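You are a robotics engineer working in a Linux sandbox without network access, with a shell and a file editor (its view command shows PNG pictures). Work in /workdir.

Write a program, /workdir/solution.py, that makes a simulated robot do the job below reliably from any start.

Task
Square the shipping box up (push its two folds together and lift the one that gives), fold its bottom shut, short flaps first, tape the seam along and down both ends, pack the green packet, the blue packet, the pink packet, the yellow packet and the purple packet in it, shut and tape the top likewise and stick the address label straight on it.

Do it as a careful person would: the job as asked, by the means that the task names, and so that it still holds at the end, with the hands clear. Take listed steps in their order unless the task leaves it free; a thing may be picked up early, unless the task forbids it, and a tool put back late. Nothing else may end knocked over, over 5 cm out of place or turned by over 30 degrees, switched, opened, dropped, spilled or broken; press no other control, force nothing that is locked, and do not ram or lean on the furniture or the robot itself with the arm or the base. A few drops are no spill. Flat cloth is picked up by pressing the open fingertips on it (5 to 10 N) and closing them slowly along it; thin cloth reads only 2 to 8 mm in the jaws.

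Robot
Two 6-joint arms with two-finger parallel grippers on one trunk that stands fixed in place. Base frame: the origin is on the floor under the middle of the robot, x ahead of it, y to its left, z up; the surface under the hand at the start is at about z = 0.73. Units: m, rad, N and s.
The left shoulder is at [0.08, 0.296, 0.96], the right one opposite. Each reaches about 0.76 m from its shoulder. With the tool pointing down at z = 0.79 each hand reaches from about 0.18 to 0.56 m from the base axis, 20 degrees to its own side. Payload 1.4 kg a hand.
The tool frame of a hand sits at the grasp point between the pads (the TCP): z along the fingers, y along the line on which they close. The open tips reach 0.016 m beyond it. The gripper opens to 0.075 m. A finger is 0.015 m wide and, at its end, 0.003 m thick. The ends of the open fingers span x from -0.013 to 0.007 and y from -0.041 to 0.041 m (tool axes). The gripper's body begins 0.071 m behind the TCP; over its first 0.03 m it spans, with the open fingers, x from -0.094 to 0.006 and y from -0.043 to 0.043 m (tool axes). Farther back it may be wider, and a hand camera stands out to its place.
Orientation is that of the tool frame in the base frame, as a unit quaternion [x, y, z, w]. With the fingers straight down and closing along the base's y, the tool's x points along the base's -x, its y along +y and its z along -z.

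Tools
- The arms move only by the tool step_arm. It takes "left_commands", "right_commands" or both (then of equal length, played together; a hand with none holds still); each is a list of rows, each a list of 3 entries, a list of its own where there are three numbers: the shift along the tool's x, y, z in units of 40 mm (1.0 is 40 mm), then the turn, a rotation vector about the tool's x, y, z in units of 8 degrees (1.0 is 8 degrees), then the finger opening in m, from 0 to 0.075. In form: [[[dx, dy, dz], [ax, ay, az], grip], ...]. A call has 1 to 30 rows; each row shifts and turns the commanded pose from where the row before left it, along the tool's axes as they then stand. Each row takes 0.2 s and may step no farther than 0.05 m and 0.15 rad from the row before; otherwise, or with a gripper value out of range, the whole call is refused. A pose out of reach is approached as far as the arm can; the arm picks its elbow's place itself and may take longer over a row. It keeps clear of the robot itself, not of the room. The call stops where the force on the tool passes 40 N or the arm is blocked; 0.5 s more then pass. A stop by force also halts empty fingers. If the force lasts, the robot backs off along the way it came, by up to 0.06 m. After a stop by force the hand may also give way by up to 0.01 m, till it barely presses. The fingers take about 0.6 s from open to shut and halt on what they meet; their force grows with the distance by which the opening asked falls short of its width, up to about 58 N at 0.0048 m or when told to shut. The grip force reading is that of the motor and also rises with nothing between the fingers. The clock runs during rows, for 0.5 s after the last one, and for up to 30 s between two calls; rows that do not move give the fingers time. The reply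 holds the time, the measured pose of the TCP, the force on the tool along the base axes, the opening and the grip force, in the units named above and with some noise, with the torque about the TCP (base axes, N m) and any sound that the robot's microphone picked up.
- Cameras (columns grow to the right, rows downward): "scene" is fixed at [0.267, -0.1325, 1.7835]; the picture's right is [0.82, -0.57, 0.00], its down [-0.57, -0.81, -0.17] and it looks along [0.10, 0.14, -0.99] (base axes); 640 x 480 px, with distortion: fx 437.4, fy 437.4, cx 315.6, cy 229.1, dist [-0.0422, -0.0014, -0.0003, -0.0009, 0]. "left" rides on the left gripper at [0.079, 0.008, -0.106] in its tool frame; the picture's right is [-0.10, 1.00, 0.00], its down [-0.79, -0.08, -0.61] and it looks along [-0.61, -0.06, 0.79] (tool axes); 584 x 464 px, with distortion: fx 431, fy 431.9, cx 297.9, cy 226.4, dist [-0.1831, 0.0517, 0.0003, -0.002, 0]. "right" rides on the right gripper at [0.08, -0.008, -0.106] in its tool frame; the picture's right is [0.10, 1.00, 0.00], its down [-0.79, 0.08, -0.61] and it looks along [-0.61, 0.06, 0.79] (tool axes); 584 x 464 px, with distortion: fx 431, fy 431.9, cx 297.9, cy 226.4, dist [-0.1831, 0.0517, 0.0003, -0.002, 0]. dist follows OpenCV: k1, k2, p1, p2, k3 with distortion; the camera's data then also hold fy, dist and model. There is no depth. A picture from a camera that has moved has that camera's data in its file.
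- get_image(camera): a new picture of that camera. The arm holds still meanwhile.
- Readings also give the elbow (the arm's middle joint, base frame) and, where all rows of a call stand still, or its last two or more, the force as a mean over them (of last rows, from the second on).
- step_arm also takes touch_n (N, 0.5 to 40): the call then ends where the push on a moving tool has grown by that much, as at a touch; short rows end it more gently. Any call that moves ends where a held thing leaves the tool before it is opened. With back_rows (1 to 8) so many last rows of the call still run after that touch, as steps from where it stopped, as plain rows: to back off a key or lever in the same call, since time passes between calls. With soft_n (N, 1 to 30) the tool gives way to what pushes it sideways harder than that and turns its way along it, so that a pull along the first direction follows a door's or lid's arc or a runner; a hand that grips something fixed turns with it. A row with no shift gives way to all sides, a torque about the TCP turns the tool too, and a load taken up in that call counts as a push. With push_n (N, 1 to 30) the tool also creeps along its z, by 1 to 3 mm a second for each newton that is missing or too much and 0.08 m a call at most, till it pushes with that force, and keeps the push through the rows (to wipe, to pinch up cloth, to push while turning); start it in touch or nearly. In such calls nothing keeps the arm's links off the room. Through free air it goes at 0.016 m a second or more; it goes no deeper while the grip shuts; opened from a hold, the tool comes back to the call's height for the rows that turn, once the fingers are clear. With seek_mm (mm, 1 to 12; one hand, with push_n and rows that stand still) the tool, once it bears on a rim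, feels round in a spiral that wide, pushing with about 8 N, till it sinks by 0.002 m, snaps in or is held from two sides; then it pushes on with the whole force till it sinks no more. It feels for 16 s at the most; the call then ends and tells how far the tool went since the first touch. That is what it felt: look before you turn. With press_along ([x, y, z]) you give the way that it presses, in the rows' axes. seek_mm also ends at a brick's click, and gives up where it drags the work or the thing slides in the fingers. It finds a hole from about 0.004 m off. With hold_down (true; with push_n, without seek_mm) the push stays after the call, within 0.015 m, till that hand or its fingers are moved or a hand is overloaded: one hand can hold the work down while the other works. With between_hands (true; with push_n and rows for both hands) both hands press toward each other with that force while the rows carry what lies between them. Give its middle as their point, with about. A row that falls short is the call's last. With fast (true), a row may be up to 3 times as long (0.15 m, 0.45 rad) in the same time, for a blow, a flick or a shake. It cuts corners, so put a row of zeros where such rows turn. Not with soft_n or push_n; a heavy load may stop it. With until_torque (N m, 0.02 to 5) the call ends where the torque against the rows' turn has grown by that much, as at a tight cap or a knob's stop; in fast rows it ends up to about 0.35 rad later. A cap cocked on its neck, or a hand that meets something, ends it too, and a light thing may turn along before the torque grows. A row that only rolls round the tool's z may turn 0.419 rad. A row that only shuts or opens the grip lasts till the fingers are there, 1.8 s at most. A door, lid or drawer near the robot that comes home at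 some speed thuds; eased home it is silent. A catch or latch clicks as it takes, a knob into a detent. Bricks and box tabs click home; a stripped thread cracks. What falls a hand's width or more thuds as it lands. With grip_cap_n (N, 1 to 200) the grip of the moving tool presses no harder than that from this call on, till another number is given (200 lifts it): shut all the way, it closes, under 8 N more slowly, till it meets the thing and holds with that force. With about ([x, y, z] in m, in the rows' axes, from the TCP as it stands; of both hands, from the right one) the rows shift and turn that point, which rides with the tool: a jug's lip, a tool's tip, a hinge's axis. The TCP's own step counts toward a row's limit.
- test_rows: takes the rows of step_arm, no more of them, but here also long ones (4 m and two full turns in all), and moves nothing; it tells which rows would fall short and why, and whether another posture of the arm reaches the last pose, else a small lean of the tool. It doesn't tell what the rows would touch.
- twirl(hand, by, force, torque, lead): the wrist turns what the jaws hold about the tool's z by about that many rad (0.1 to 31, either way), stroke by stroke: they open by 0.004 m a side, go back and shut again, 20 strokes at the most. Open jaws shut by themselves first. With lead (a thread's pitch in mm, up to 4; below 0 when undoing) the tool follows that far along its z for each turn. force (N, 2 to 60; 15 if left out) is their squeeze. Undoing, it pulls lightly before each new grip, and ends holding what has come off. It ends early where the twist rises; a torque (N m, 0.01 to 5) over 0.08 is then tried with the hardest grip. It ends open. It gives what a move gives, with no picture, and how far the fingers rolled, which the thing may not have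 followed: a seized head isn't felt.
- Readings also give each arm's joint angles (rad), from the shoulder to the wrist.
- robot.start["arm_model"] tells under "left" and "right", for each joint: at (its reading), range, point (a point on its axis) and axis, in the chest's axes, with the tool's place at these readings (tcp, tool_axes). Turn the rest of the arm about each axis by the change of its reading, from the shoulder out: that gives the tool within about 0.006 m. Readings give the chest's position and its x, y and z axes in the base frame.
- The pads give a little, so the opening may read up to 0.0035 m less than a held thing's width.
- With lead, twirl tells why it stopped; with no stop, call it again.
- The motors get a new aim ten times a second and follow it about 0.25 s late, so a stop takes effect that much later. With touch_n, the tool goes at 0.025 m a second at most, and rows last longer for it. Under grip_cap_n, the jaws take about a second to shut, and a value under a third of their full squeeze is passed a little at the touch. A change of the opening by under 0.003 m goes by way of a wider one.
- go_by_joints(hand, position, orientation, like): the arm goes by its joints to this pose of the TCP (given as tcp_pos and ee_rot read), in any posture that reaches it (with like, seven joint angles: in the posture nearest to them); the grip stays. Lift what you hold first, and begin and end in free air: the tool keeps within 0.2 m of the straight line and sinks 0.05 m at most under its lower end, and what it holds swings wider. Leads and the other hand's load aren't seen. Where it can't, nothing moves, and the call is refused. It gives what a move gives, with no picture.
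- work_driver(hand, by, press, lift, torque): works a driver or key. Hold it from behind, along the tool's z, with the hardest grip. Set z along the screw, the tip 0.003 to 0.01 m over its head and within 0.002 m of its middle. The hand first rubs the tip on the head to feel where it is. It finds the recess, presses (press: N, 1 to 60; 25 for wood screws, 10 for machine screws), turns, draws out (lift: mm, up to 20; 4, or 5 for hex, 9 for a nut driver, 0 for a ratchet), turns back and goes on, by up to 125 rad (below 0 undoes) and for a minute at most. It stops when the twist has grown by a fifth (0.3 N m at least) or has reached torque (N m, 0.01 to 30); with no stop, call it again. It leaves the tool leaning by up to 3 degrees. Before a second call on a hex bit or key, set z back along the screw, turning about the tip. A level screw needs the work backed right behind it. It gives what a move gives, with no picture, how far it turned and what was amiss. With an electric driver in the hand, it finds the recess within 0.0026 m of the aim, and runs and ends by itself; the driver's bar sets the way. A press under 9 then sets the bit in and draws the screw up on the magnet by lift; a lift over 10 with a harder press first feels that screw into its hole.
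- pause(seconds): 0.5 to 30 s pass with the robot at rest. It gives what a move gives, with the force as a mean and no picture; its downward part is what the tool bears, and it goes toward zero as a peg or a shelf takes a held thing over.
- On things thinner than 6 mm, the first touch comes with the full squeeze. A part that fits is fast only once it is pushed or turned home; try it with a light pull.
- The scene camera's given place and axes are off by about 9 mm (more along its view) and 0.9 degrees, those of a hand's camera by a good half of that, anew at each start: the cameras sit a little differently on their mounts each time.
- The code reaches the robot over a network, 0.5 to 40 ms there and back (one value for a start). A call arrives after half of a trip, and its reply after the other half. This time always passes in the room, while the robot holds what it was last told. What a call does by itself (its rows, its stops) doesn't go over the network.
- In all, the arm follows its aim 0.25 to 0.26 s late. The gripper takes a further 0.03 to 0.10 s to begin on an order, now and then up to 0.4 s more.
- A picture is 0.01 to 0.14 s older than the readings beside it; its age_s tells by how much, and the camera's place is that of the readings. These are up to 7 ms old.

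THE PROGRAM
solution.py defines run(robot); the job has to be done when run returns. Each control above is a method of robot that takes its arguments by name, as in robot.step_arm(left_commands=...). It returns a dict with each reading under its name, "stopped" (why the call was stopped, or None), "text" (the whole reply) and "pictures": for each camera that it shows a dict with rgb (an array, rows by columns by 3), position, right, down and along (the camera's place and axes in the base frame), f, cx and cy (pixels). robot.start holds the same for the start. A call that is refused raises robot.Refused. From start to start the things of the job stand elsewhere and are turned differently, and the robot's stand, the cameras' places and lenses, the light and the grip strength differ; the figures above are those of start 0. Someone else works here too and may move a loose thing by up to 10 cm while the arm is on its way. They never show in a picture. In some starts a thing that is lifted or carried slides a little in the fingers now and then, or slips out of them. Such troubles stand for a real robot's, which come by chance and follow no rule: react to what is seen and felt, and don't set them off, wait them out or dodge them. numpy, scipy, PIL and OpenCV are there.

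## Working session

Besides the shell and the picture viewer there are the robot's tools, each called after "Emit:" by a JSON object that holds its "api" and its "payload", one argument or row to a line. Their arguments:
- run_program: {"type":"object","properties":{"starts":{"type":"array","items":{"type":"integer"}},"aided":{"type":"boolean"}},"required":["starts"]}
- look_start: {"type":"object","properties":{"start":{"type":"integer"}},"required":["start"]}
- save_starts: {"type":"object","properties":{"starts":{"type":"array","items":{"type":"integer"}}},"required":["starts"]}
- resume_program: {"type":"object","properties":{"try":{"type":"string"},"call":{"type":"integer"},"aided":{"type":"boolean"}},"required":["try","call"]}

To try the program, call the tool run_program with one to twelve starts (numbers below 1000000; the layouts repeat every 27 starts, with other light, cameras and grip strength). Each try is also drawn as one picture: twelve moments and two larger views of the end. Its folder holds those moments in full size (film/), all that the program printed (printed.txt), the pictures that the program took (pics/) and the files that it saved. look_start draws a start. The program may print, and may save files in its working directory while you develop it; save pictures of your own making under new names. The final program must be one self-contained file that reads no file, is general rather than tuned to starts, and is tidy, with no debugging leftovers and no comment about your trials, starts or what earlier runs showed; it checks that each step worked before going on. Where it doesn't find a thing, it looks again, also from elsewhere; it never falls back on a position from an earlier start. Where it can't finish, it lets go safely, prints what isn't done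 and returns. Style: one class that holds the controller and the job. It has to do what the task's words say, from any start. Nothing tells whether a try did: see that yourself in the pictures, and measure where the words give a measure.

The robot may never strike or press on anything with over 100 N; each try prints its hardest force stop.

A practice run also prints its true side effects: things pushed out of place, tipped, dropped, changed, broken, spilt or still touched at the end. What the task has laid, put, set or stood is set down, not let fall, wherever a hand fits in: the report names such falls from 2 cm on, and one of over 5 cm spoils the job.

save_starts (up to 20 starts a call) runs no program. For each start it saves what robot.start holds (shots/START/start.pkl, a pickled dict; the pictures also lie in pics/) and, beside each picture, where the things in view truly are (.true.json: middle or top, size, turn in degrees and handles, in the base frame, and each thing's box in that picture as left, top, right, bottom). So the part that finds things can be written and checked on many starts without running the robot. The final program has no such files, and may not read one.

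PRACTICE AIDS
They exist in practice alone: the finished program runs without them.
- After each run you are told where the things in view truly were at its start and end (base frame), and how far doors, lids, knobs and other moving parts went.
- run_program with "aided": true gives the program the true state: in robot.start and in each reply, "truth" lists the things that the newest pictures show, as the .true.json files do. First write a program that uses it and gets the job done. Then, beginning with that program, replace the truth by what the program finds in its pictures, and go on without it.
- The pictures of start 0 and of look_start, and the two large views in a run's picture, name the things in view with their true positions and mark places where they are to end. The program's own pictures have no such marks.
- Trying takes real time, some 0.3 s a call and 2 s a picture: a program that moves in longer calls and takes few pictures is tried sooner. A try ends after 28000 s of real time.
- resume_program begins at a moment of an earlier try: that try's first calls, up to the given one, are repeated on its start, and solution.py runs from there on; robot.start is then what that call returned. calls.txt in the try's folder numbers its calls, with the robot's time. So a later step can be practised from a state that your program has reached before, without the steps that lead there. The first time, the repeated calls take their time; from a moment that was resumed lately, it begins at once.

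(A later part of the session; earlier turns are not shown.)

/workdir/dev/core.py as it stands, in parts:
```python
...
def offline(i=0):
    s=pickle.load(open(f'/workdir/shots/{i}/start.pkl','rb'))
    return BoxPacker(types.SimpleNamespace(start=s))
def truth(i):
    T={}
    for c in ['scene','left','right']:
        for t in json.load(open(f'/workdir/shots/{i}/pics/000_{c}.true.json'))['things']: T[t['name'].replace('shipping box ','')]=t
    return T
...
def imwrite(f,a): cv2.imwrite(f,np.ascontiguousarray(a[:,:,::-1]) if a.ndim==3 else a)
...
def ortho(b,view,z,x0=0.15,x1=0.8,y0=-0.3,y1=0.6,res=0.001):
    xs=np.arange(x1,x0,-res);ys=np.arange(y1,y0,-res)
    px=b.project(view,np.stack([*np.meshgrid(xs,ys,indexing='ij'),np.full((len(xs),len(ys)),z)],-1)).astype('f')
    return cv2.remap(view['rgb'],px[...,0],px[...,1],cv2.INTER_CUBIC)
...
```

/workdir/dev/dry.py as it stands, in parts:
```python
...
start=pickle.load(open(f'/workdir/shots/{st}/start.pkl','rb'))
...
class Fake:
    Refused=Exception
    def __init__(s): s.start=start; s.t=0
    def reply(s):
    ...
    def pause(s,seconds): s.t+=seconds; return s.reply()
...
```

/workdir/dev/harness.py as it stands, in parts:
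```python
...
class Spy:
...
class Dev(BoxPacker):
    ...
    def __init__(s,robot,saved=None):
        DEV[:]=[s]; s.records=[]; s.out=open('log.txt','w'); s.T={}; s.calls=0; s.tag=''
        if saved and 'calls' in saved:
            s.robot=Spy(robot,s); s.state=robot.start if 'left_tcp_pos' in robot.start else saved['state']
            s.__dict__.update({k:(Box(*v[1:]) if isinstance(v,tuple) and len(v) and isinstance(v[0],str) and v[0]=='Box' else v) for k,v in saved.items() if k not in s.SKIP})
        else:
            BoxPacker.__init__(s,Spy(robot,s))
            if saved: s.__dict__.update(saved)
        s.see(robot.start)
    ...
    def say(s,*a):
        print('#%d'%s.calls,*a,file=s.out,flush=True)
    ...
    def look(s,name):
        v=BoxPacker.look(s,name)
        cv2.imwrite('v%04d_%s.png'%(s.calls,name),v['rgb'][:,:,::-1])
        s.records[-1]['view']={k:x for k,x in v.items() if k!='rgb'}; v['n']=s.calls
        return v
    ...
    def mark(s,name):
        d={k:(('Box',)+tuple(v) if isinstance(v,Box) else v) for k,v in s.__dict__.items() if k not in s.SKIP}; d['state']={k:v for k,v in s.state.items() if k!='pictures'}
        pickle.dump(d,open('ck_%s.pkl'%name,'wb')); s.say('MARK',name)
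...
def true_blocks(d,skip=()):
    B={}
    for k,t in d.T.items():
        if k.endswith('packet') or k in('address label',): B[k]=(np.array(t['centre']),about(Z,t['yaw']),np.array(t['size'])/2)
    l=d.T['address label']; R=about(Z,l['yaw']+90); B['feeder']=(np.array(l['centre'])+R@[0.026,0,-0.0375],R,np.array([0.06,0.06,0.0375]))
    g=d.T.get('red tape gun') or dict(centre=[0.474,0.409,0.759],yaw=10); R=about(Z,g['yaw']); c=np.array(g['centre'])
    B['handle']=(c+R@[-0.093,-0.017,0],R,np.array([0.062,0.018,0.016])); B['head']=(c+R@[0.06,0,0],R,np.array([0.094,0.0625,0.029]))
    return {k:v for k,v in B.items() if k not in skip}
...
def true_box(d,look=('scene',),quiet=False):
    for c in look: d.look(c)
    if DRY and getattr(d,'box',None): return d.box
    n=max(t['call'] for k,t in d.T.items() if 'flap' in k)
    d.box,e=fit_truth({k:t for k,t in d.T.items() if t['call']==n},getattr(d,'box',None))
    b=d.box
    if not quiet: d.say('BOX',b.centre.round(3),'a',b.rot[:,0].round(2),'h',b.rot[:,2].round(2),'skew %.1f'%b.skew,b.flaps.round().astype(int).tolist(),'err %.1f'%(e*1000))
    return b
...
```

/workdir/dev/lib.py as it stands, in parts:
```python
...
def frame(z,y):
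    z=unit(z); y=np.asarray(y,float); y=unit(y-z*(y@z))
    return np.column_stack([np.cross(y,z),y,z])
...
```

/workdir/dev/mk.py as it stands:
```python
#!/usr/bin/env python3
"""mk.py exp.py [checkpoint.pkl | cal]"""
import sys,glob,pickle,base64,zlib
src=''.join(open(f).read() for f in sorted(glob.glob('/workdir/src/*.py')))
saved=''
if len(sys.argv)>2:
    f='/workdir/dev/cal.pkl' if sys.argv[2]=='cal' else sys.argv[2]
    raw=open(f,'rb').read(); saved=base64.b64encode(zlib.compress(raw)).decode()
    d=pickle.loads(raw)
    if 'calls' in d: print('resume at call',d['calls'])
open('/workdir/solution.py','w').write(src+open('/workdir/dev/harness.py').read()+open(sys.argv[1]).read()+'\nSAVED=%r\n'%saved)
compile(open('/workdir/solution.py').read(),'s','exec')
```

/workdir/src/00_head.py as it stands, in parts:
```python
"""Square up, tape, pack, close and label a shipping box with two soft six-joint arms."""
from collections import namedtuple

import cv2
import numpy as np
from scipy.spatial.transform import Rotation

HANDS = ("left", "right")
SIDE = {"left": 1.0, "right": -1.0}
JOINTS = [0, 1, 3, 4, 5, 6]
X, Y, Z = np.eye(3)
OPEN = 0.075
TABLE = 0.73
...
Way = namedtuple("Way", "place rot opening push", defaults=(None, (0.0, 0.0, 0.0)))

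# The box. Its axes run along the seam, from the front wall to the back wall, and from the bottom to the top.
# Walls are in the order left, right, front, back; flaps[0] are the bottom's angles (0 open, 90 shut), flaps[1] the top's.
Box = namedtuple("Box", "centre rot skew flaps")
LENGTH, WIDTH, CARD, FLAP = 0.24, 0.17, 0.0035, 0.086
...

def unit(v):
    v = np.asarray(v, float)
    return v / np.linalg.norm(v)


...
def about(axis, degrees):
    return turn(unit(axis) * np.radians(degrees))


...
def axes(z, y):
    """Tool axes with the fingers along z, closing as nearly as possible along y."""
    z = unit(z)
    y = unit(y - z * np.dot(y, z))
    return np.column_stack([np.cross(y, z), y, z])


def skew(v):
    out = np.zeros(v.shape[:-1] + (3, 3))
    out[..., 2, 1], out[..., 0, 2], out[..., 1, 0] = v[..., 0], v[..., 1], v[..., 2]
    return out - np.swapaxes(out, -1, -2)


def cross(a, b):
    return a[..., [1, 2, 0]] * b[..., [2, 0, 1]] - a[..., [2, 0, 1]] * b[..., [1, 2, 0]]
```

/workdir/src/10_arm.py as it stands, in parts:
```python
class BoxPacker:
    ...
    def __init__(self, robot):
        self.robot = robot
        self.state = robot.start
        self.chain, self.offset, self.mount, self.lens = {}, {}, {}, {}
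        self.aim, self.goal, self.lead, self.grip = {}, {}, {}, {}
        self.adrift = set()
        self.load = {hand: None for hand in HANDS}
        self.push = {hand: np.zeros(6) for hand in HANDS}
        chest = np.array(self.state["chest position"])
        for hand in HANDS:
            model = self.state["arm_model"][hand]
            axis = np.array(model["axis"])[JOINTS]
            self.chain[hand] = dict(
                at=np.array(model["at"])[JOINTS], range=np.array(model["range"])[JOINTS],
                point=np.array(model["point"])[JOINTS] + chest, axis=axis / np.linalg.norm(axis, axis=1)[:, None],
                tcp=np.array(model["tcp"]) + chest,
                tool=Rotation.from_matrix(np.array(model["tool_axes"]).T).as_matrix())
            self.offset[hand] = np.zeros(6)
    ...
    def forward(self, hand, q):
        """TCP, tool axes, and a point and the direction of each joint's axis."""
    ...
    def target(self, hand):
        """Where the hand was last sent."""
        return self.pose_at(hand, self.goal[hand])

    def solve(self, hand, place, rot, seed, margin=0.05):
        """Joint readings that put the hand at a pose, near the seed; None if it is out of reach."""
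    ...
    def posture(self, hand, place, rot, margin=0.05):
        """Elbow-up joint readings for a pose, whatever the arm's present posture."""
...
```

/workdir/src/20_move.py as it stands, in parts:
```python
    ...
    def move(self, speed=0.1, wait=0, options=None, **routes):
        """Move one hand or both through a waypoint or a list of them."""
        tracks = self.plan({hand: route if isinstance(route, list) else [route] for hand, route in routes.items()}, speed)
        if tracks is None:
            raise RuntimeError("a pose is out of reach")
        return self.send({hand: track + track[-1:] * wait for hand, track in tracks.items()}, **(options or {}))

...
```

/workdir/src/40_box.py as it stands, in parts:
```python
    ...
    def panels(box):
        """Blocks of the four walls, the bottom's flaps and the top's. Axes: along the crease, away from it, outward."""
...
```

View /workdir/v/m.png

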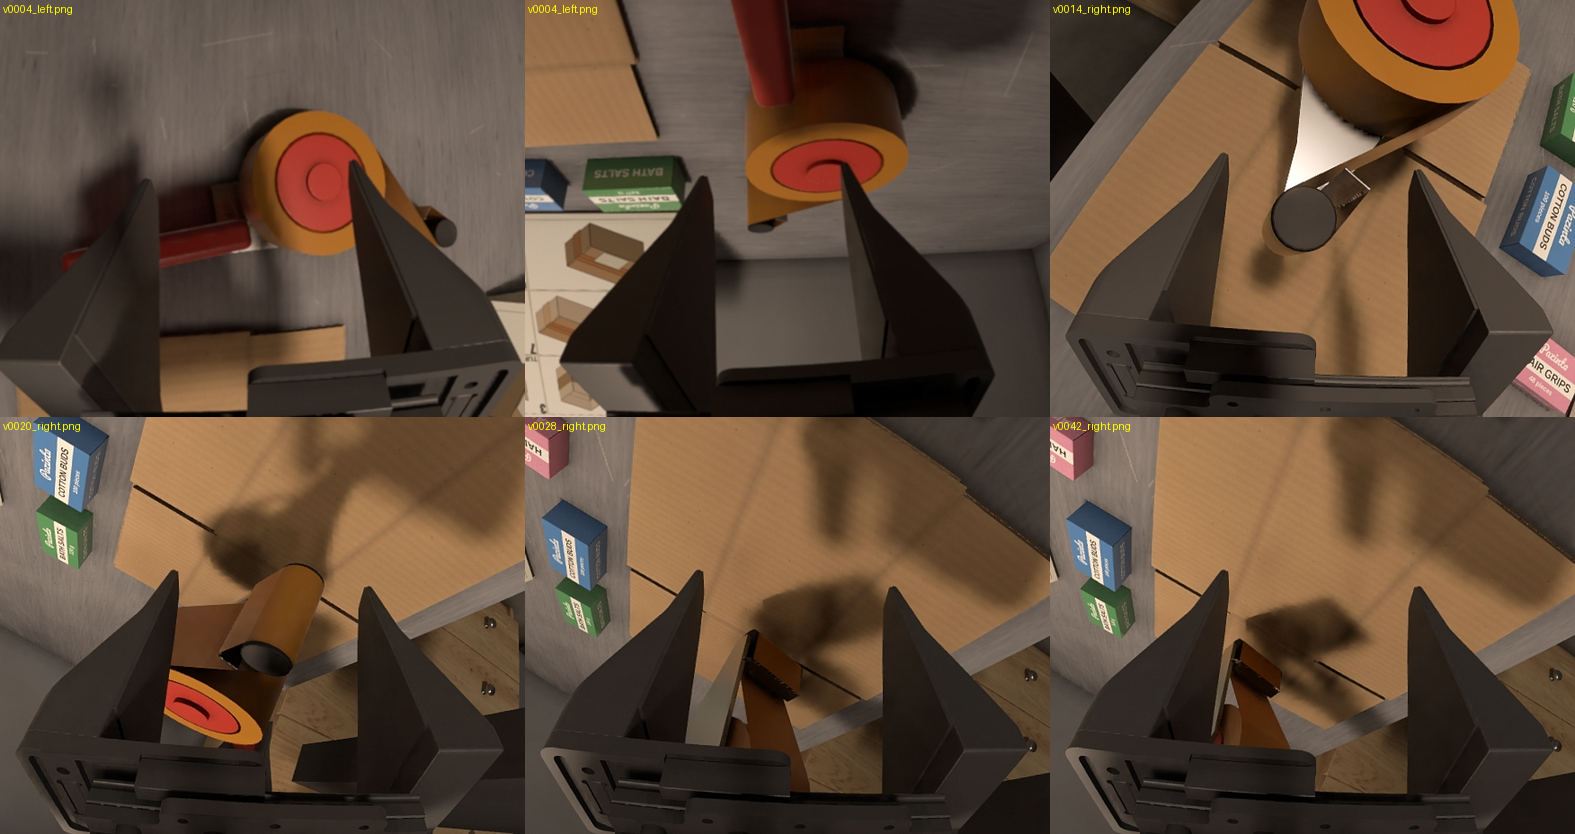

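```bash
cd /workdir
python3 - <<'E'
s=open('src/00_head.py').read()
s=s.replace('''

def unit(v):''','''
# Solid things are blocks: a centre, axes and half sizes.
FIXED = [(np.array([0.5, 0.0, TABLE - 0.5]), np.eye(3), np.array([2.0, 2.0, 0.5])),
         (np.array([0.055, 0.0, 0.85]), np.eye(3), np.array([0.115, 0.41, 0.04]))]
BERTH = 0.016  # the room that moving parts want around them


def unit(v):''',1)
s=s.replace("from collections import namedtuple\n","from collections import namedtuple\nfrom functools import lru_cache\n")
s=s.replace("from scipy.spatial.transform","from scipy.spatial.distance import cdist\nfrom scipy.spatial.transform")
open('src/00_head.py','w').write(s)
s=open('src/10_arm.py').read()
s=s.replace("        self.adrift = set()\n","        self.adrift = set()\n        self.random = np.random.default_rng(0)\n        self.box, self.things = None, {}\n        self.cargo = {hand: np.zeros((0, 5)) for hand in HANDS}\n")
open('src/10_arm.py','w').write(s)
E
cat > src/25_room.py <<'E'

    # ---------------------------------------------------------------- clearance

    @staticmethod
    @lru_cache(maxsize=None)
    def hand_shape(opening):
        """Balls on a gripper and its camera, in the tool frame: x, y, z, radius and the room that each wants at work."""
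        points = []
        for z in (0.015, 0.005, -0.005, -0.02, -0.04, -0.055):
            back = np.interp(-z, [-0.015, 0, 0.02, 0.04, 0.055], [0.006, 0.019, 0.038, 0.06, 0.092])
            thick = np.interp(-z, [-0.015, 0, 0.02, 0.04, 0.055], [0.002, 0.005, 0.012, 0.022, 0.028])
            points += [(x, s * (opening / 2 + y), z) for x in np.linspace(0.005, -back, 2 + int(back / 0.025))
                       for s in (1, -1) for y in (0, thick)]
        wide = max(0.047, opening / 2 + 0.028)
        points += [(x, y, z) for x in np.linspace(0.006, -0.094, 5) for y in np.linspace(-wide, wide, 5) for z in (-0.064, -0.09)]
        points += [(x, y, z) for x in (0.06, 0.08, 0.1) for y in (-0.025, 0, 0.025) for z in (-0.1, -0.122, -0.145)]
        balls = [(*point, 0.0) for point in points] + [(x, 0, -0.125, 0.01) for x in (0.0, 0.02, 0.04)]
        balls = np.array(balls + [(-0.045, 0, z, 0.032) for z in (-0.11, -0.13, -0.15, -0.17, -0.2)])
        return np.c_[balls, np.minimum(BERTH, 0.17 * (0.008 - balls[:, 2]))]

    def body(self, hand, q, opening=None):
        """The balls of an arm, its gripper and its cargo in the base frame."""
        tcp, rot, points, _ = self.forward(hand, q + self.offset[hand])
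        balls = np.vstack([self.hand_shape(round(self.grip[hand] if opening is None else opening, 3)), self.cargo[hand]])
        balls[:, :3] = tcp + balls[:, :3] @ rot.T
        shares = np.linspace(0.25, 1, 6)[:, None]
        links = np.vstack([points[1] + (points[2] - points[1]) * shares[2:], points[2] + (points[3] - points[2]) * shares, points[4]])
        return np.vstack([balls, np.c_[links, np.full((len(links), 2), [0.04, BERTH])]])

    def blocks(self, box=None, but=()):
        """Everything solid, stacked; the box may be given in another state."""
        found = FIXED + [block for name, blocks in self.things.items() if name not in but for block in blocks]
        if "box" not in but and (box or self.box):
            found = found + self.panels(box or self.box)
        return tuple(np.array(part) for part in zip(*found))

    @staticmethod
    def gaps(points, blocks):
        """Signed distance of each point from the nearest block."""
        centres, rots, halves = blocks
        beyond = np.abs((points - centres[:, None]) @ rots) - halves[:, None]
        return (np.sqrt((np.maximum(beyond, 0) ** 2).sum(-1)) + np.minimum(beyond.max(-1), 0)).min(0)

    def room(self, balls, blocks, other=None, at_work=True):
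        """The least share of its wanted room that any ball has, from blocks and from the other arm's balls."""
        want = balls[:, 4] if at_work else np.full(len(balls), BERTH)
        share = ((self.gaps(balls[:, :3], blocks) - balls[:, 3])[want > 0] / want[want > 0]).min()
        if other is not None:
            share = min(share, ((cdist(balls[:, :3], other[:, :3]) - other[:, 3]).min(1) - balls[:, 3]).min() / (2 * BERTH))
        return share

    def rate(self, hand, route, scenes, others, floor):
        """How much room a route leaves, to things and to the joints' ends, and its joint readings."""
        low, high = self.chain[hand]["range"].T
        score, path, opening = 1.5, [], None
        for way, scene, other in zip(route, scenes, others):
            q = self.solve(hand, *way[:2], path[-1]) if path else self.posture(hand, *way[:2])
            if q is None or path and np.abs(q - path[-1]).max() > 1.3:
                return -np.inf, None
            opening = opening if way.opening is None else way.opening
            score = min(score, np.minimum(q - low, high - q).min() / 0.12, self.room(self.body(hand, q, opening), scene, other))
            path.append(q)
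            if score <= floor:
                break
        return score, path

    def choose(self, hand, make, low, high, scenes=None, others=None, first=None, tries=120, enough=1.0):
        """Search between low and high for the parameters from which make() builds the roomiest route."""
        low, high = np.array(low, float), np.array(high, float)
        best = (-np.inf, None, None, None)
        for i in range(tries):
            if i == 0:
                guess = (low + high) / 2 if first is None else np.array(first, float)
            elif best[1] is None or i < tries / 3 or i % 4 == 0:
                guess = self.random.uniform(low, high)
            else:
                guess = np.clip(best[3] + (high - low) * self.random.normal(0, 0.2 - 0.17 * i / tries, len(low)), low, high)
            route = make(*guess)
            scenes = scenes or [self.blocks()] * len(route)
            score, path = self.rate(hand, route, scenes, others or [None] * len(route), best[0])
            if score > best[0]:
                best = (score, route, path, guess)
                if score >= enough:
                    break
        return Choice(*best)

    def travel(self, hand, goal, opening=None, speed=0.2, but=()):
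        """Go to joint readings through free air, round whatever is in the way."""
        scene, other = self.blocks(but=but), self.body(OTHER[hand], self.goal[OTHER[hand]])
        openings = {self.grip[hand], self.grip[hand] if opening is None else opening}
        low, high = self.chain[hand]["range"].T
        reach = np.array([1.0, 1.0, 0.9, 0.6, 0.5, 0.3])

        def room(q):
            return min(self.room(self.body(hand, q, gap), scene, other, False) for gap in openings)

        ends = np.array([self.goal[hand], goal])
        tight = np.array([room(q) for q in ends]) - 0.15

        def free(a, b):
            count = int(np.linalg.norm((b - a) * reach) / 0.03) + 1
            for share in self.random.permutation(count) + 1:
                q = a + (b - a) * share / count
                if room(q) < min(1.5, (tight + 5 * np.linalg.norm((ends - q) * reach, axis=1)).min()):
                    return False
            return True

        trees = [[[ends[0]]], [[ends[1]]]]
        path = list(ends) if free(*ends) else None
        for i in range(1500):
            if path:
                break
            grown, far = trees[i % 2], trees[1 - i % 2]
            centre = grown[self.random.integers(len(grown))][-1] if i % 3 else ends.mean(0)
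            q = np.clip(centre + self.random.normal(0, self.random.uniform(0.03, 0.4), 6) / reach, low + 0.1, high - 0.1)
            branch = min(grown, key=lambda branch: np.linalg.norm((branch[-1] - q) * reach))
            if free(branch[-1], q):
                grown.append(branch + [q])
                meet = min(far, key=lambda branch: np.linalg.norm((branch[-1] - q) * reach))
                if free(q, meet[-1]):
                    path = (grown[-1] + meet[::-1])[::1 if i % 2 == 0 else -1]
        if not path:
            raise RuntimeError("no free way for the %s arm" % hand)
        if opening is not None:
            self.grip[hand] = opening
        while len(path) > 1:
            step = next(k for k in range(len(path) - 1, 0, -1) if k == 1 or free(path[0], path[k]))
            path = path[step:]
            if not self.swing(speed, **{hand: path[0]}):
                return False
        return True
E
python3 - <<'E'
s=open('/workdir/src/00_head.py').read()
s=s.replace('SIDE = {"left": 1.0, "right": -1.0}\n','SIDE = {"left": 1.0, "right": -1.0}\nOTHER = {"left": "right", "right": "left"}\n')
s=s.replace('\n# The box. Its axes','\n# The outcome of a search: how roomy the best route is, the route, its joint readings and its parameters.\nChoice = namedtuple("Choice", "score route path values")\n\n# The box. Its axes')
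open('/workdir/src/00_head.py','w').write(s)
E
cat > src/50_turn.py <<'E'

    # ---------------------------------------------------------------- turning the box

    def set_on_table(self, box, lift=0.0):
        """The same box with its lowest corner on the table, or so far above it."""
        lowest = min(centre[2] - np.abs(rot[2]) @ half for centre, rot, half in self.panels(box))
        return box._replace(centre=box.centre + Z * (TABLE + lift - lowest))

    def plan_turn(self, spot, yaw, roll, lift=0.04, tries=120):
        """Routes that hold the box between its end walls like a lathe, roll it about its seam and set it down at a spot."""
        box = self.box
        swing = (yaw - heading(box.rot[:, 0]) + 180) % 360 - 180
        shares = np.r_[0, 0, np.linspace(0, 1, 7), 1, 1]
        lifts = np.r_[0, 0, [lift] * 7, 0, 0]
        outs = np.r_[0.025, [0] * 9, 0.025]
        states = [self.set_on_table(box._replace(centre=box.centre + (np.r_[spot, 0] - box.centre) * share,
                                                 rot=about(Z, swing * share) @ box.rot @ about(X, roll * share)), up)
                  for share, up in zip(shares, lifts)]
        scenes = [self.blocks(state) for state in states]

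        def roller(spin, lean_from, lean_mid, lean_to):
            route = []
            for state, share, out in zip(states, shares, outs):
                centre, rot, _ = self.panels(state)[1]
                lean = np.interp(share, [0, 0.5, 1], [lean_from, lean_mid, lean_to])
                tool = rot @ about(Z, spin) @ about(Y, 180 + lean)
                route.append(touch(centre + rot[:, 2] * (CARD / 2 + out), tool, 0.05))
            return route

        def pivot(*angles):
            route = []
            for state, share, out in zip(states, shares, outs):
                centre, rot, _ = self.panels(state)[0]
                spin, across, down = np.array(angles[:3]) * (1 - share) + np.array(angles[3:]) * share
                tool = about(Z, heading(-rot[:, 2]) + across) @ about(Y, 90 + down) @ about(Z, 180 + spin)
                route.append(touch(centre + rot[:, 2] * (CARD / 2 + out), tool, 0.0))
            return route

        right = self.choose("right", roller, [-180, -50, -40, -50], [180, 50, 40, 50], scenes, tries=3 * tries)
        left = self.choose("left", pivot, [-100, -10, 0] * 2, [100, 55, 60] * 2, scenes, tries=tries)
        return states, left, right

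    def turn_box(self, states, left, right, squeeze=5.0):
        routes = {}
        for hand, choice in (("left", left), ("right", right)):
            self.travel(hand, choice.path[0], choice.route[0].opening)
            routes[hand] = [way._replace(push=-SIDE[hand] * state.rot[:, 0] * squeeze) for way, state in zip(choice.route, states)]
        self.move(0.025, left=[left.route[1], routes["left"][1]], right=[right.route[1], routes["right"][1]])
        for k in range(2, 10):
            self.move(0.06, left=routes["left"][k], right=routes["right"][k]); true_box(self)
        self.move(0.03, left=left.route[9:], right=right.route[9:])
        self.box = states[-1]
E
python3 - <<'E'
s=open('/workdir/src/00_head.py').read()
s=s.replace('''def skew(v):''','''def heading(v):
    return np.degrees(np.arctan2(v[1], v[0]))


def touch(point, rot, opening=None, push=(0.0, 0.0, 0.0)):
    """The waypoint that brings the fingertips to a point."""
    return Way(point - rot[:, 2] * 0.015, rot, opening, np.array(push, float))


def skew(v):''')
open('/workdir/src/00_head.py','w').write(s)
s=open('/workdir/dev/harness.py').read()
s=s.replace("            s.robot=Spy(robot,s); s.state=robot.start if","            s.adrift=set(); s.random=np.random.default_rng(0); s.box=None; s.things={}; s.cargo={h:np.zeros((0,5)) for h in HANDS}\n            s.robot=Spy(robot,s); s.state=robot.start if")
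s+='''
def true_things(d):
    B=true_blocks(d); d.things={k:[v] for k,v in B.items() if k not in('handle','head')}; d.things['gun']=[B['handle'],B['head']]
def show(d,name,c): d.say(name,'%.2f'%c.score,None if c.values is None else c.values.round(3)); return c
'''
open('/workdir/dev/harness.py','w').write(s)
E
cat > /tmp/a.py <<'E'
exec(open('/workdir/dev/core.py').read())
import time
exec(open('/workdir/dev/harness.py').read())
b=offline(9); b.T=truth(9); true_things(b)
R=np.column_stack([Y,Z,X])
for name,rot,fl,yaw0,yaw,roll in (('first',R,0,90,90,90),('first',R,0,90,50,90),('second',R@about(X,90),90,50,70,90),('second-',R@about(X,90),90,50,70,-90),('third',R@about(X,180),90,70,50,90),('third-',R,90,70,50,-90),('180',R@about(X,90),90,50,50,180),('180-',R@about(X,90),90,50,50,-180)):
  for spot in ((0.38,0.12),(0.42,0.2)):
    b.box=b.set_on_table(Box(np.r_[spot,0],about(Z,yaw0-90)@rot,90,np.array([[fl]*4,[0]*4])))
    t=time.time(); st,l,r=b.plan_turn(spot,yaw,roll)
    print(name,spot,yaw0,yaw,'%.2f %.2f'%(l.score,r.score),l.values is not None and l.values.round(),r.values is not None and r.values.round(),'%.1fs'%(time.time()-t),flush=True)
E
python3 /tmp/a.py
```

```text
first (0.38, 0.12) 90 90 1.22 1.06 [14. 12. 53.  4. 21. 11.] [142.  24.  -1. -37.] 2.2s
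first (0.42, 0.2) 90 90 1.24 1.08 [94. -2. 52. 44. 39. 23.] [162.  17.   0.  -2.] 1.6s
first (0.38, 0.12) 90 50 1.26 -0.58 [ 96.  32.  11. -16.  41.  22.] [-136.   25.   12.   49.] 3.7s
first (0.42, 0.2) 90 50 0.53 -0.70 [99. 16. 48. -8. 49. 31.] [-180.    3.   40.   50.] 4.0s
second (0.38, 0.12) 50 70 1.50 -0.21 [49. 49. 20. 25. 31. 54.] [-83.  50.   7.  25.] 3.4s
second (0.42, 0.2) 50 70 0.84 -0.36 [52. 55. 42. 80. 38. 23.] [-31.  25.   7.  50.] 4.1s
second- (0.38, 0.12) 50 70 1.01 -1.13 [100.  48.  23.  22.  43.  50.] [-144.   27.   22.   25.] 3.4s
second- (0.42, 0.2) 50 70 1.17 0.48 [ 38.  55.  21. -37.  29.  43.] [-163.   23.    2.   11.] 4.0s
third (0.38, 0.12) 70 50 0.26 -0.72 [ 27.  25.  46. 100.  44.  48.] [33. 50. 12. 50.] 4.3s
third (0.42, 0.2) 70 50 0.35 -0.21 [-51.  27.  31. -64.  24.  52.] [45. 21. 22. 22.] 4.1s
third- (0.38, 0.12) 70 50 0.39 -1.19 [-11.  29.  44. -15.  11.  54.] [112.  21.  16.  41.] 4.6s
third- (0.42, 0.2) 70 50 0.04 -0.27 [51. 29. 42. -5. 46. 56.] [117.  25.  13.  42.] 4.3s
180 (0.38, 0.12) 50 50 0.72 -inf [ 33.  55.  39. -68.   7.  51.] False 4.4s
180 (0.42, 0.2) 50 50 0.09 -inf [60. 55. 49. 78. 55. 52.] False 4.5s
180- (0.38, 0.12) 50 50 1.02 -inf [ 75.  55.  16. 100.  55.  35.] False 4.1s
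180- (0.42, 0.2) 50 50 -0.06 -inf [-1. 55. 36.  7. 55. 55.] False 4.3s
```

```bash
cd /workdir; cat > src/55_flaps.py <<'E'

    # ---------------------------------------------------------------- flaps

    def upper_end(self):
        return int(self.box.rot[2, 2] > 0)

    def with_flaps(self, angles):
        """The box with some of its upper flaps (index -> angle) set anew."""
        flaps = self.box.flaps.astype(float)
        for index, angle in angles.items():
            flaps[self.upper_end(), index] = angle
        return self.box._replace(flaps=flaps)

    def plan_fold(self, hand, index, states, others=None, span=(-0.02, 0.02), reach=0.06):
        """A route on which the shut fingertips follow a flap's outer face through the given states."""
        flaps = [self.panels(state)[4 + 4 * self.upper_end() + index] for state in states]
        outward = self.panels(self.box)[index][1][:, 2]
        along = np.cross(Z, outward)

        def route(offset, *angles):
            ways = []
            for k, (centre, rot, _) in enumerate(flaps):
                share = max(0, k - 1) / (len(flaps) - 2)
                spin, inward, sideways = np.array(angles[:3]) * (1 - share) + np.array(angles[3:]) * share
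                tool = about(outward, sideways) @ about(along, inward) @ axes(-Z, along) @ about(Z, spin)
                point = centre + rot[:, 1] * (reach - FLAP / 2) + along * offset + rot[:, 2] * (0.004 if k else 0.025)
                ways.append(touch(point, tool, 0.0))
            return ways

        return self.choose(hand, route, [span[0]] + [-180, 0, -60] + [-180, -20, -60], [span[1]] + [180, 60, 60] * 2,
                           [self.blocks(state) for state in states], others, tries=300)
E
cat > dev/e11.py <<'E'
def main(d):
    d.look('scene'); true_things(d)
    if DRY: d.box=d.set_on_table(Box(np.array([0.408,0.09,0]),about(Z,-3)@np.column_stack([Y,Z,X]),86,np.zeros((2,4))))
    b=true_box(d)
    l,r=Way(*d.target('left')),Way(*d.target('right'))
    d.move(0.05,left=l._replace(place=l.place+[0,0.02,0.03]),right=r._replace(place=r.place+[0,-0.03,0.01]))
    st,l,r=d.plan_turn((0.39,0.13),90,90); show(d,'l',l); show(d,'r',r)
    d.turn_box(st,l,r); b=true_box(d); d.mark('stood')
    A=[0,0,25,50,75,95,120]
    st=[d.with_flaps({0:a,1:a}) for a in A]
    l=show(d,'l',d.plan_fold('left',0,st)); r=show(d,'r',d.plan_fold('right',1,st,[d.body('left',q,0) for q in l.path]))
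    d.travel('left',l.path[0],0.0); d.travel('right',r.path[0],0.0)
    for k in [1,2,3,4,5,6,5,4,3]:
        d.move(0.05,left=l.route[k],right=r.route[k]); true_box(d)
    d.robot.pause(seconds=5); true_box(d)
E
python3 - <<'E'
s=open('/workdir/dev/dry.py').read()
s=s.replace("def __init__(s): s.start=start; s.t=0","def __init__(s): s.start=dict(start); s.t=0; 'resume' in sys.argv and s.start.pop('left_tcp_pos')")
open('/workdir/dev/dry.py','w').write(s)
E
python3 dev/mk.py dev/e11.py runs/016_start9/ck_end.pkl; time python3 dev/dry.py 9 resume; cut -c1-200 /tmp/dry/log.txt | grep -v '|'
```

```text
resume at call 46
dry: 65 s, 98 calls
#49 l 1.15 [78.25  24.601 28.043 49.079 19.513 37.989]
#49 r 0.23 [-172.733   25.368    9.25    12.668]
#74 MARK stood
#74 l 1.08 [  0.008  92.804  51.669 -39.102 -13.777  -0.285   5.622]
#74 r 1.02 [  -0.016 -151.884   60.      15.034 -180.      54.428    2.994]
#97 65.4  
#98 MARK end
real	0m8.043s
user	0m8.028s
sys	0m0.064s
```

Emit:
{"api": "resume_program", "payload": {
  "try": "runs/016_start9",
  "call": 46,
  "aided": true
}}

```text
start 9: the program ran to its end; ended at 46 s after 3 calls; force stops 0; side effects: none; picture: runs/029_start9/film.png
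truly, at the start (base frame, m): shipping box middle [0.415, 0.185, 0.732], turned -90.0 degrees; green packet middle [0.61, 0.27, 0.746], turned -87.0 degrees; shipping box inside top [0.37, 0.185, 0.818], turned -90.0 degrees; blue packet middle [0.61, 0.15, 0.745], turned -92.0 degrees; pink packet middle [0.654, 0.033, 0.742], turned -7.0 degrees; yellow packet middle [0.651, -0.132, 0.744], turned -78.0 degrees; purple packet middle [0.391, -0.2, 0.742], turned 75.0 degrees; address label middle [0.48, -0.2, 0.805], turned -90.0 degrees; shipping box back bottom flap middle [0.321, 0.015, 0.742], turned to 0.0 degrees (shut 90.0, open 0.0); shipping box back wall middle [0.415, 0.015, 0.742], turned to 178.0 degrees (shut 90.0, open 0.0); shipping box left bottom flap middle [0.325, 0.22, 0.739], turned to 0.0 degrees (shut 90.0, open 0.0); shipping box back top flap middle [0.509, 0.015, 0.742], turned to 0.0 degrees (shut 90.0, open 0.0); label feeder middle [0.506, -0.2, 0.767], turned -90.0 degrees; shipping box front bottom flap middle [0.321, 0.185, 0.732], turned to 0.0 degrees (shut 90.0, open 0.0); shipping box left wall middle [0.415, 0.22, 0.739], turned to 2.0 degrees (shut 90.0, open 0.0); shipping box left top flap middle [0.505, 0.22, 0.739], turned to 0.0 degrees (shut 90.0, open 0.0)
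truly, at the end (base frame, m): shipping box middle [0.41, 0.177, 0.732], turned -91.0 degrees; green packet middle [0.61, 0.27, 0.746], turned -87.0 degrees; shipping box inside top [0.366, 0.177, 0.818], turned -91.0 degrees; blue packet middle [0.61, 0.15, 0.745], turned -92.0 degrees; pink packet middle [0.654, 0.033, 0.742], turned -7.0 degrees; yellow packet middle [0.651, -0.132, 0.744], turned -78.0 degrees; purple packet middle [0.391, -0.2, 0.742], turned 75.0 degrees; address label middle [0.48, -0.2, 0.805], turned -90.0 degrees; shipping box left wall middle [0.411, 0.212, 0.739], turned to 2.0 degrees (shut 90.0, open 0.0); shipping box left bottom flap middle [0.321, 0.213, 0.739], turned to -0.1 degrees (shut 90.0, open 0.0); shipping box front bottom flap middle [0.317, 0.178, 0.732], turned to 0.5 degrees (shut 90.0, open 0.0); shipping box left top flap middle [0.501, 0.211, 0.739], turned to 0.1 degrees (shut 90.0, open 0.0); shipping box front top flap middle [0.504, 0.176, 0.732], turned to 0.3 degrees (shut 90.0, open 0.0); red tape gun middle [0.474, 0.409, 0.759], turned 10.0 degrees; shipping box right wall middle [0.408, -0.029, 0.735], turned to 2.0 degrees (shut 90.0, open 0.0); shipping box back wall middle [0.408, 0.007, 0.742], turned to 178.0 degrees (shut 90.0, open 0.0)
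truly, parts that move: shipping box back bottom flap turns from 90 (shut) to 0 (open) degrees: 0 at the start, 0 to 0 on the way, 0 at the end; shipping box back wall turns from 90 (shut) to 0 (open) degrees: 178 at the start, 138.4 to 178 on the way, 178 at the end; shipping box left bottom flap turns from 90 (shut) to 0 (open) degrees: 0 at the start, -0.1 to 0 on the way, -0.1 at the end; shipping box back top flap turns from 90 (shut) to 0 (open) degrees: 0 at the start, 0 to 0.1 on the way, 0.1 at the end; shipping box front bottom flap turns from 90 (shut) to 0 (open) degrees: 0 at the start, 0 to 0.6 on the way, 0.5 at the end; shipping box left wall turns from 90 (shut) to 0 (open) degrees: 2 at the start, 2 to 41.6 on the way, 2 at the end; shipping box left top flap turns from 90 (shut) to 0 (open) degrees: 0 at the start, 0 to 0.1 on the way, 0.1 at the end; shipping box front top flap turns from 90 (shut) to 0 (open) degrees: -0 at the start, -0 to 0.4 on the way, 0.3 at the end
Traceback (most recent call last):
  File "solution.py", line 806, in run
    try: main(d)
         ~~~~^^^
  File "solution.py", line 925, in main
    d.turn_box(st,l,r); b=true_box(d); d.mark('stood')
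    ~~~~~~~~~~^^^^^^^^
  File "solution.py", line 712, in turn_box
    self.travel(hand, choice.path[0], choice.route[0].opening)
                      ~~~~~~~~~~~^^^
TypeError: 'NoneType' object is not subscriptable
```

```bash
cd /workdir; python3 - <<'E'
exec(open('/workdir/dev/core.py').read())
from collections import Counter
for i in range(27):
    T=truth(i); print(i,[(k,np.round(t['centre'],2).tolist()) for k,t in T.items() if not any(s in k for s in('flap','wall','packet','label','shipping','inside'))])
I=[]
for i in range(27):
    b=offline(i); s=b.state['pictures']['scene']; v=dict(name='scene',rgb=s['rgb'],place=b.mount['scene'][0],rot=b.mount['scene'][1])
    im=ortho(b,v,0.73,0.1,0.95,-0.45,0.95,0.004); cv2.putText(im,str(i),(3,14),0,0.5,(255,255,0)); I.append(im)
I+=[I[0]*0]
imwrite('v/a.png',np.vstack([np.hstack(I[k:k+4]) for k in range(0,28,4)]))
E
```

```text
0 [('red rag', [0.5, -0.59, 0.75])]
1 [('red tape gun', [0.42, 0.41, 0.76])]
2 [('red rag', [0.56, -0.59, 0.75])]
3 [('red rag', [0.5, -0.59, 0.75])]
4 []
5 []
6 [('red rag', [0.5, -0.59, 0.75]), ('white rag tray', [0.64, -0.58, 0.74])]
7 [('red rag', [0.4, -0.64, 0.75])]
8 []
9 []
10 []
11 [('red rag', [0.5, -0.64, 0.75]), ('red tape gun', [0.47, 0.41, 0.76]), ('white rag tray', [0.64, -0.64, 0.74])]
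12 [('red tape gun', [0.52, 0.41, 0.76])]
13 [('red rag', [0.5, -0.54, 0.75]), ('white rag tray', [0.64, -0.54, 0.74])]
14 []
15 [('red rag', [0.5, -0.64, 0.75])]
16 [('red rag', [0.5, -0.59, 0.75]), ('white rag tray', [0.64, -0.58, 0.74])]
17 [('red rag', [0.56, -0.64, 0.75])]
18 [('red rag', [0.5, -0.59, 0.75])]
19 [('red rag', [0.56, -0.54, 0.75])]
20 []
21 [('red tape gun', [0.41, 0.53, 0.76]), ('red rag', [0.46, -0.54, 0.75])]
22 [('red rag', [0.56, -0.64, 0.75])]
23 [('red tape gun', [0.47, 0.47, 0.76]), ('red rag', [0.46, -0.59, 0.75])]
24 [('red rag', [0.56, -0.54, 0.75])]
25 []
26 [('red rag', [0.5, -0.64, 0.75])]
```

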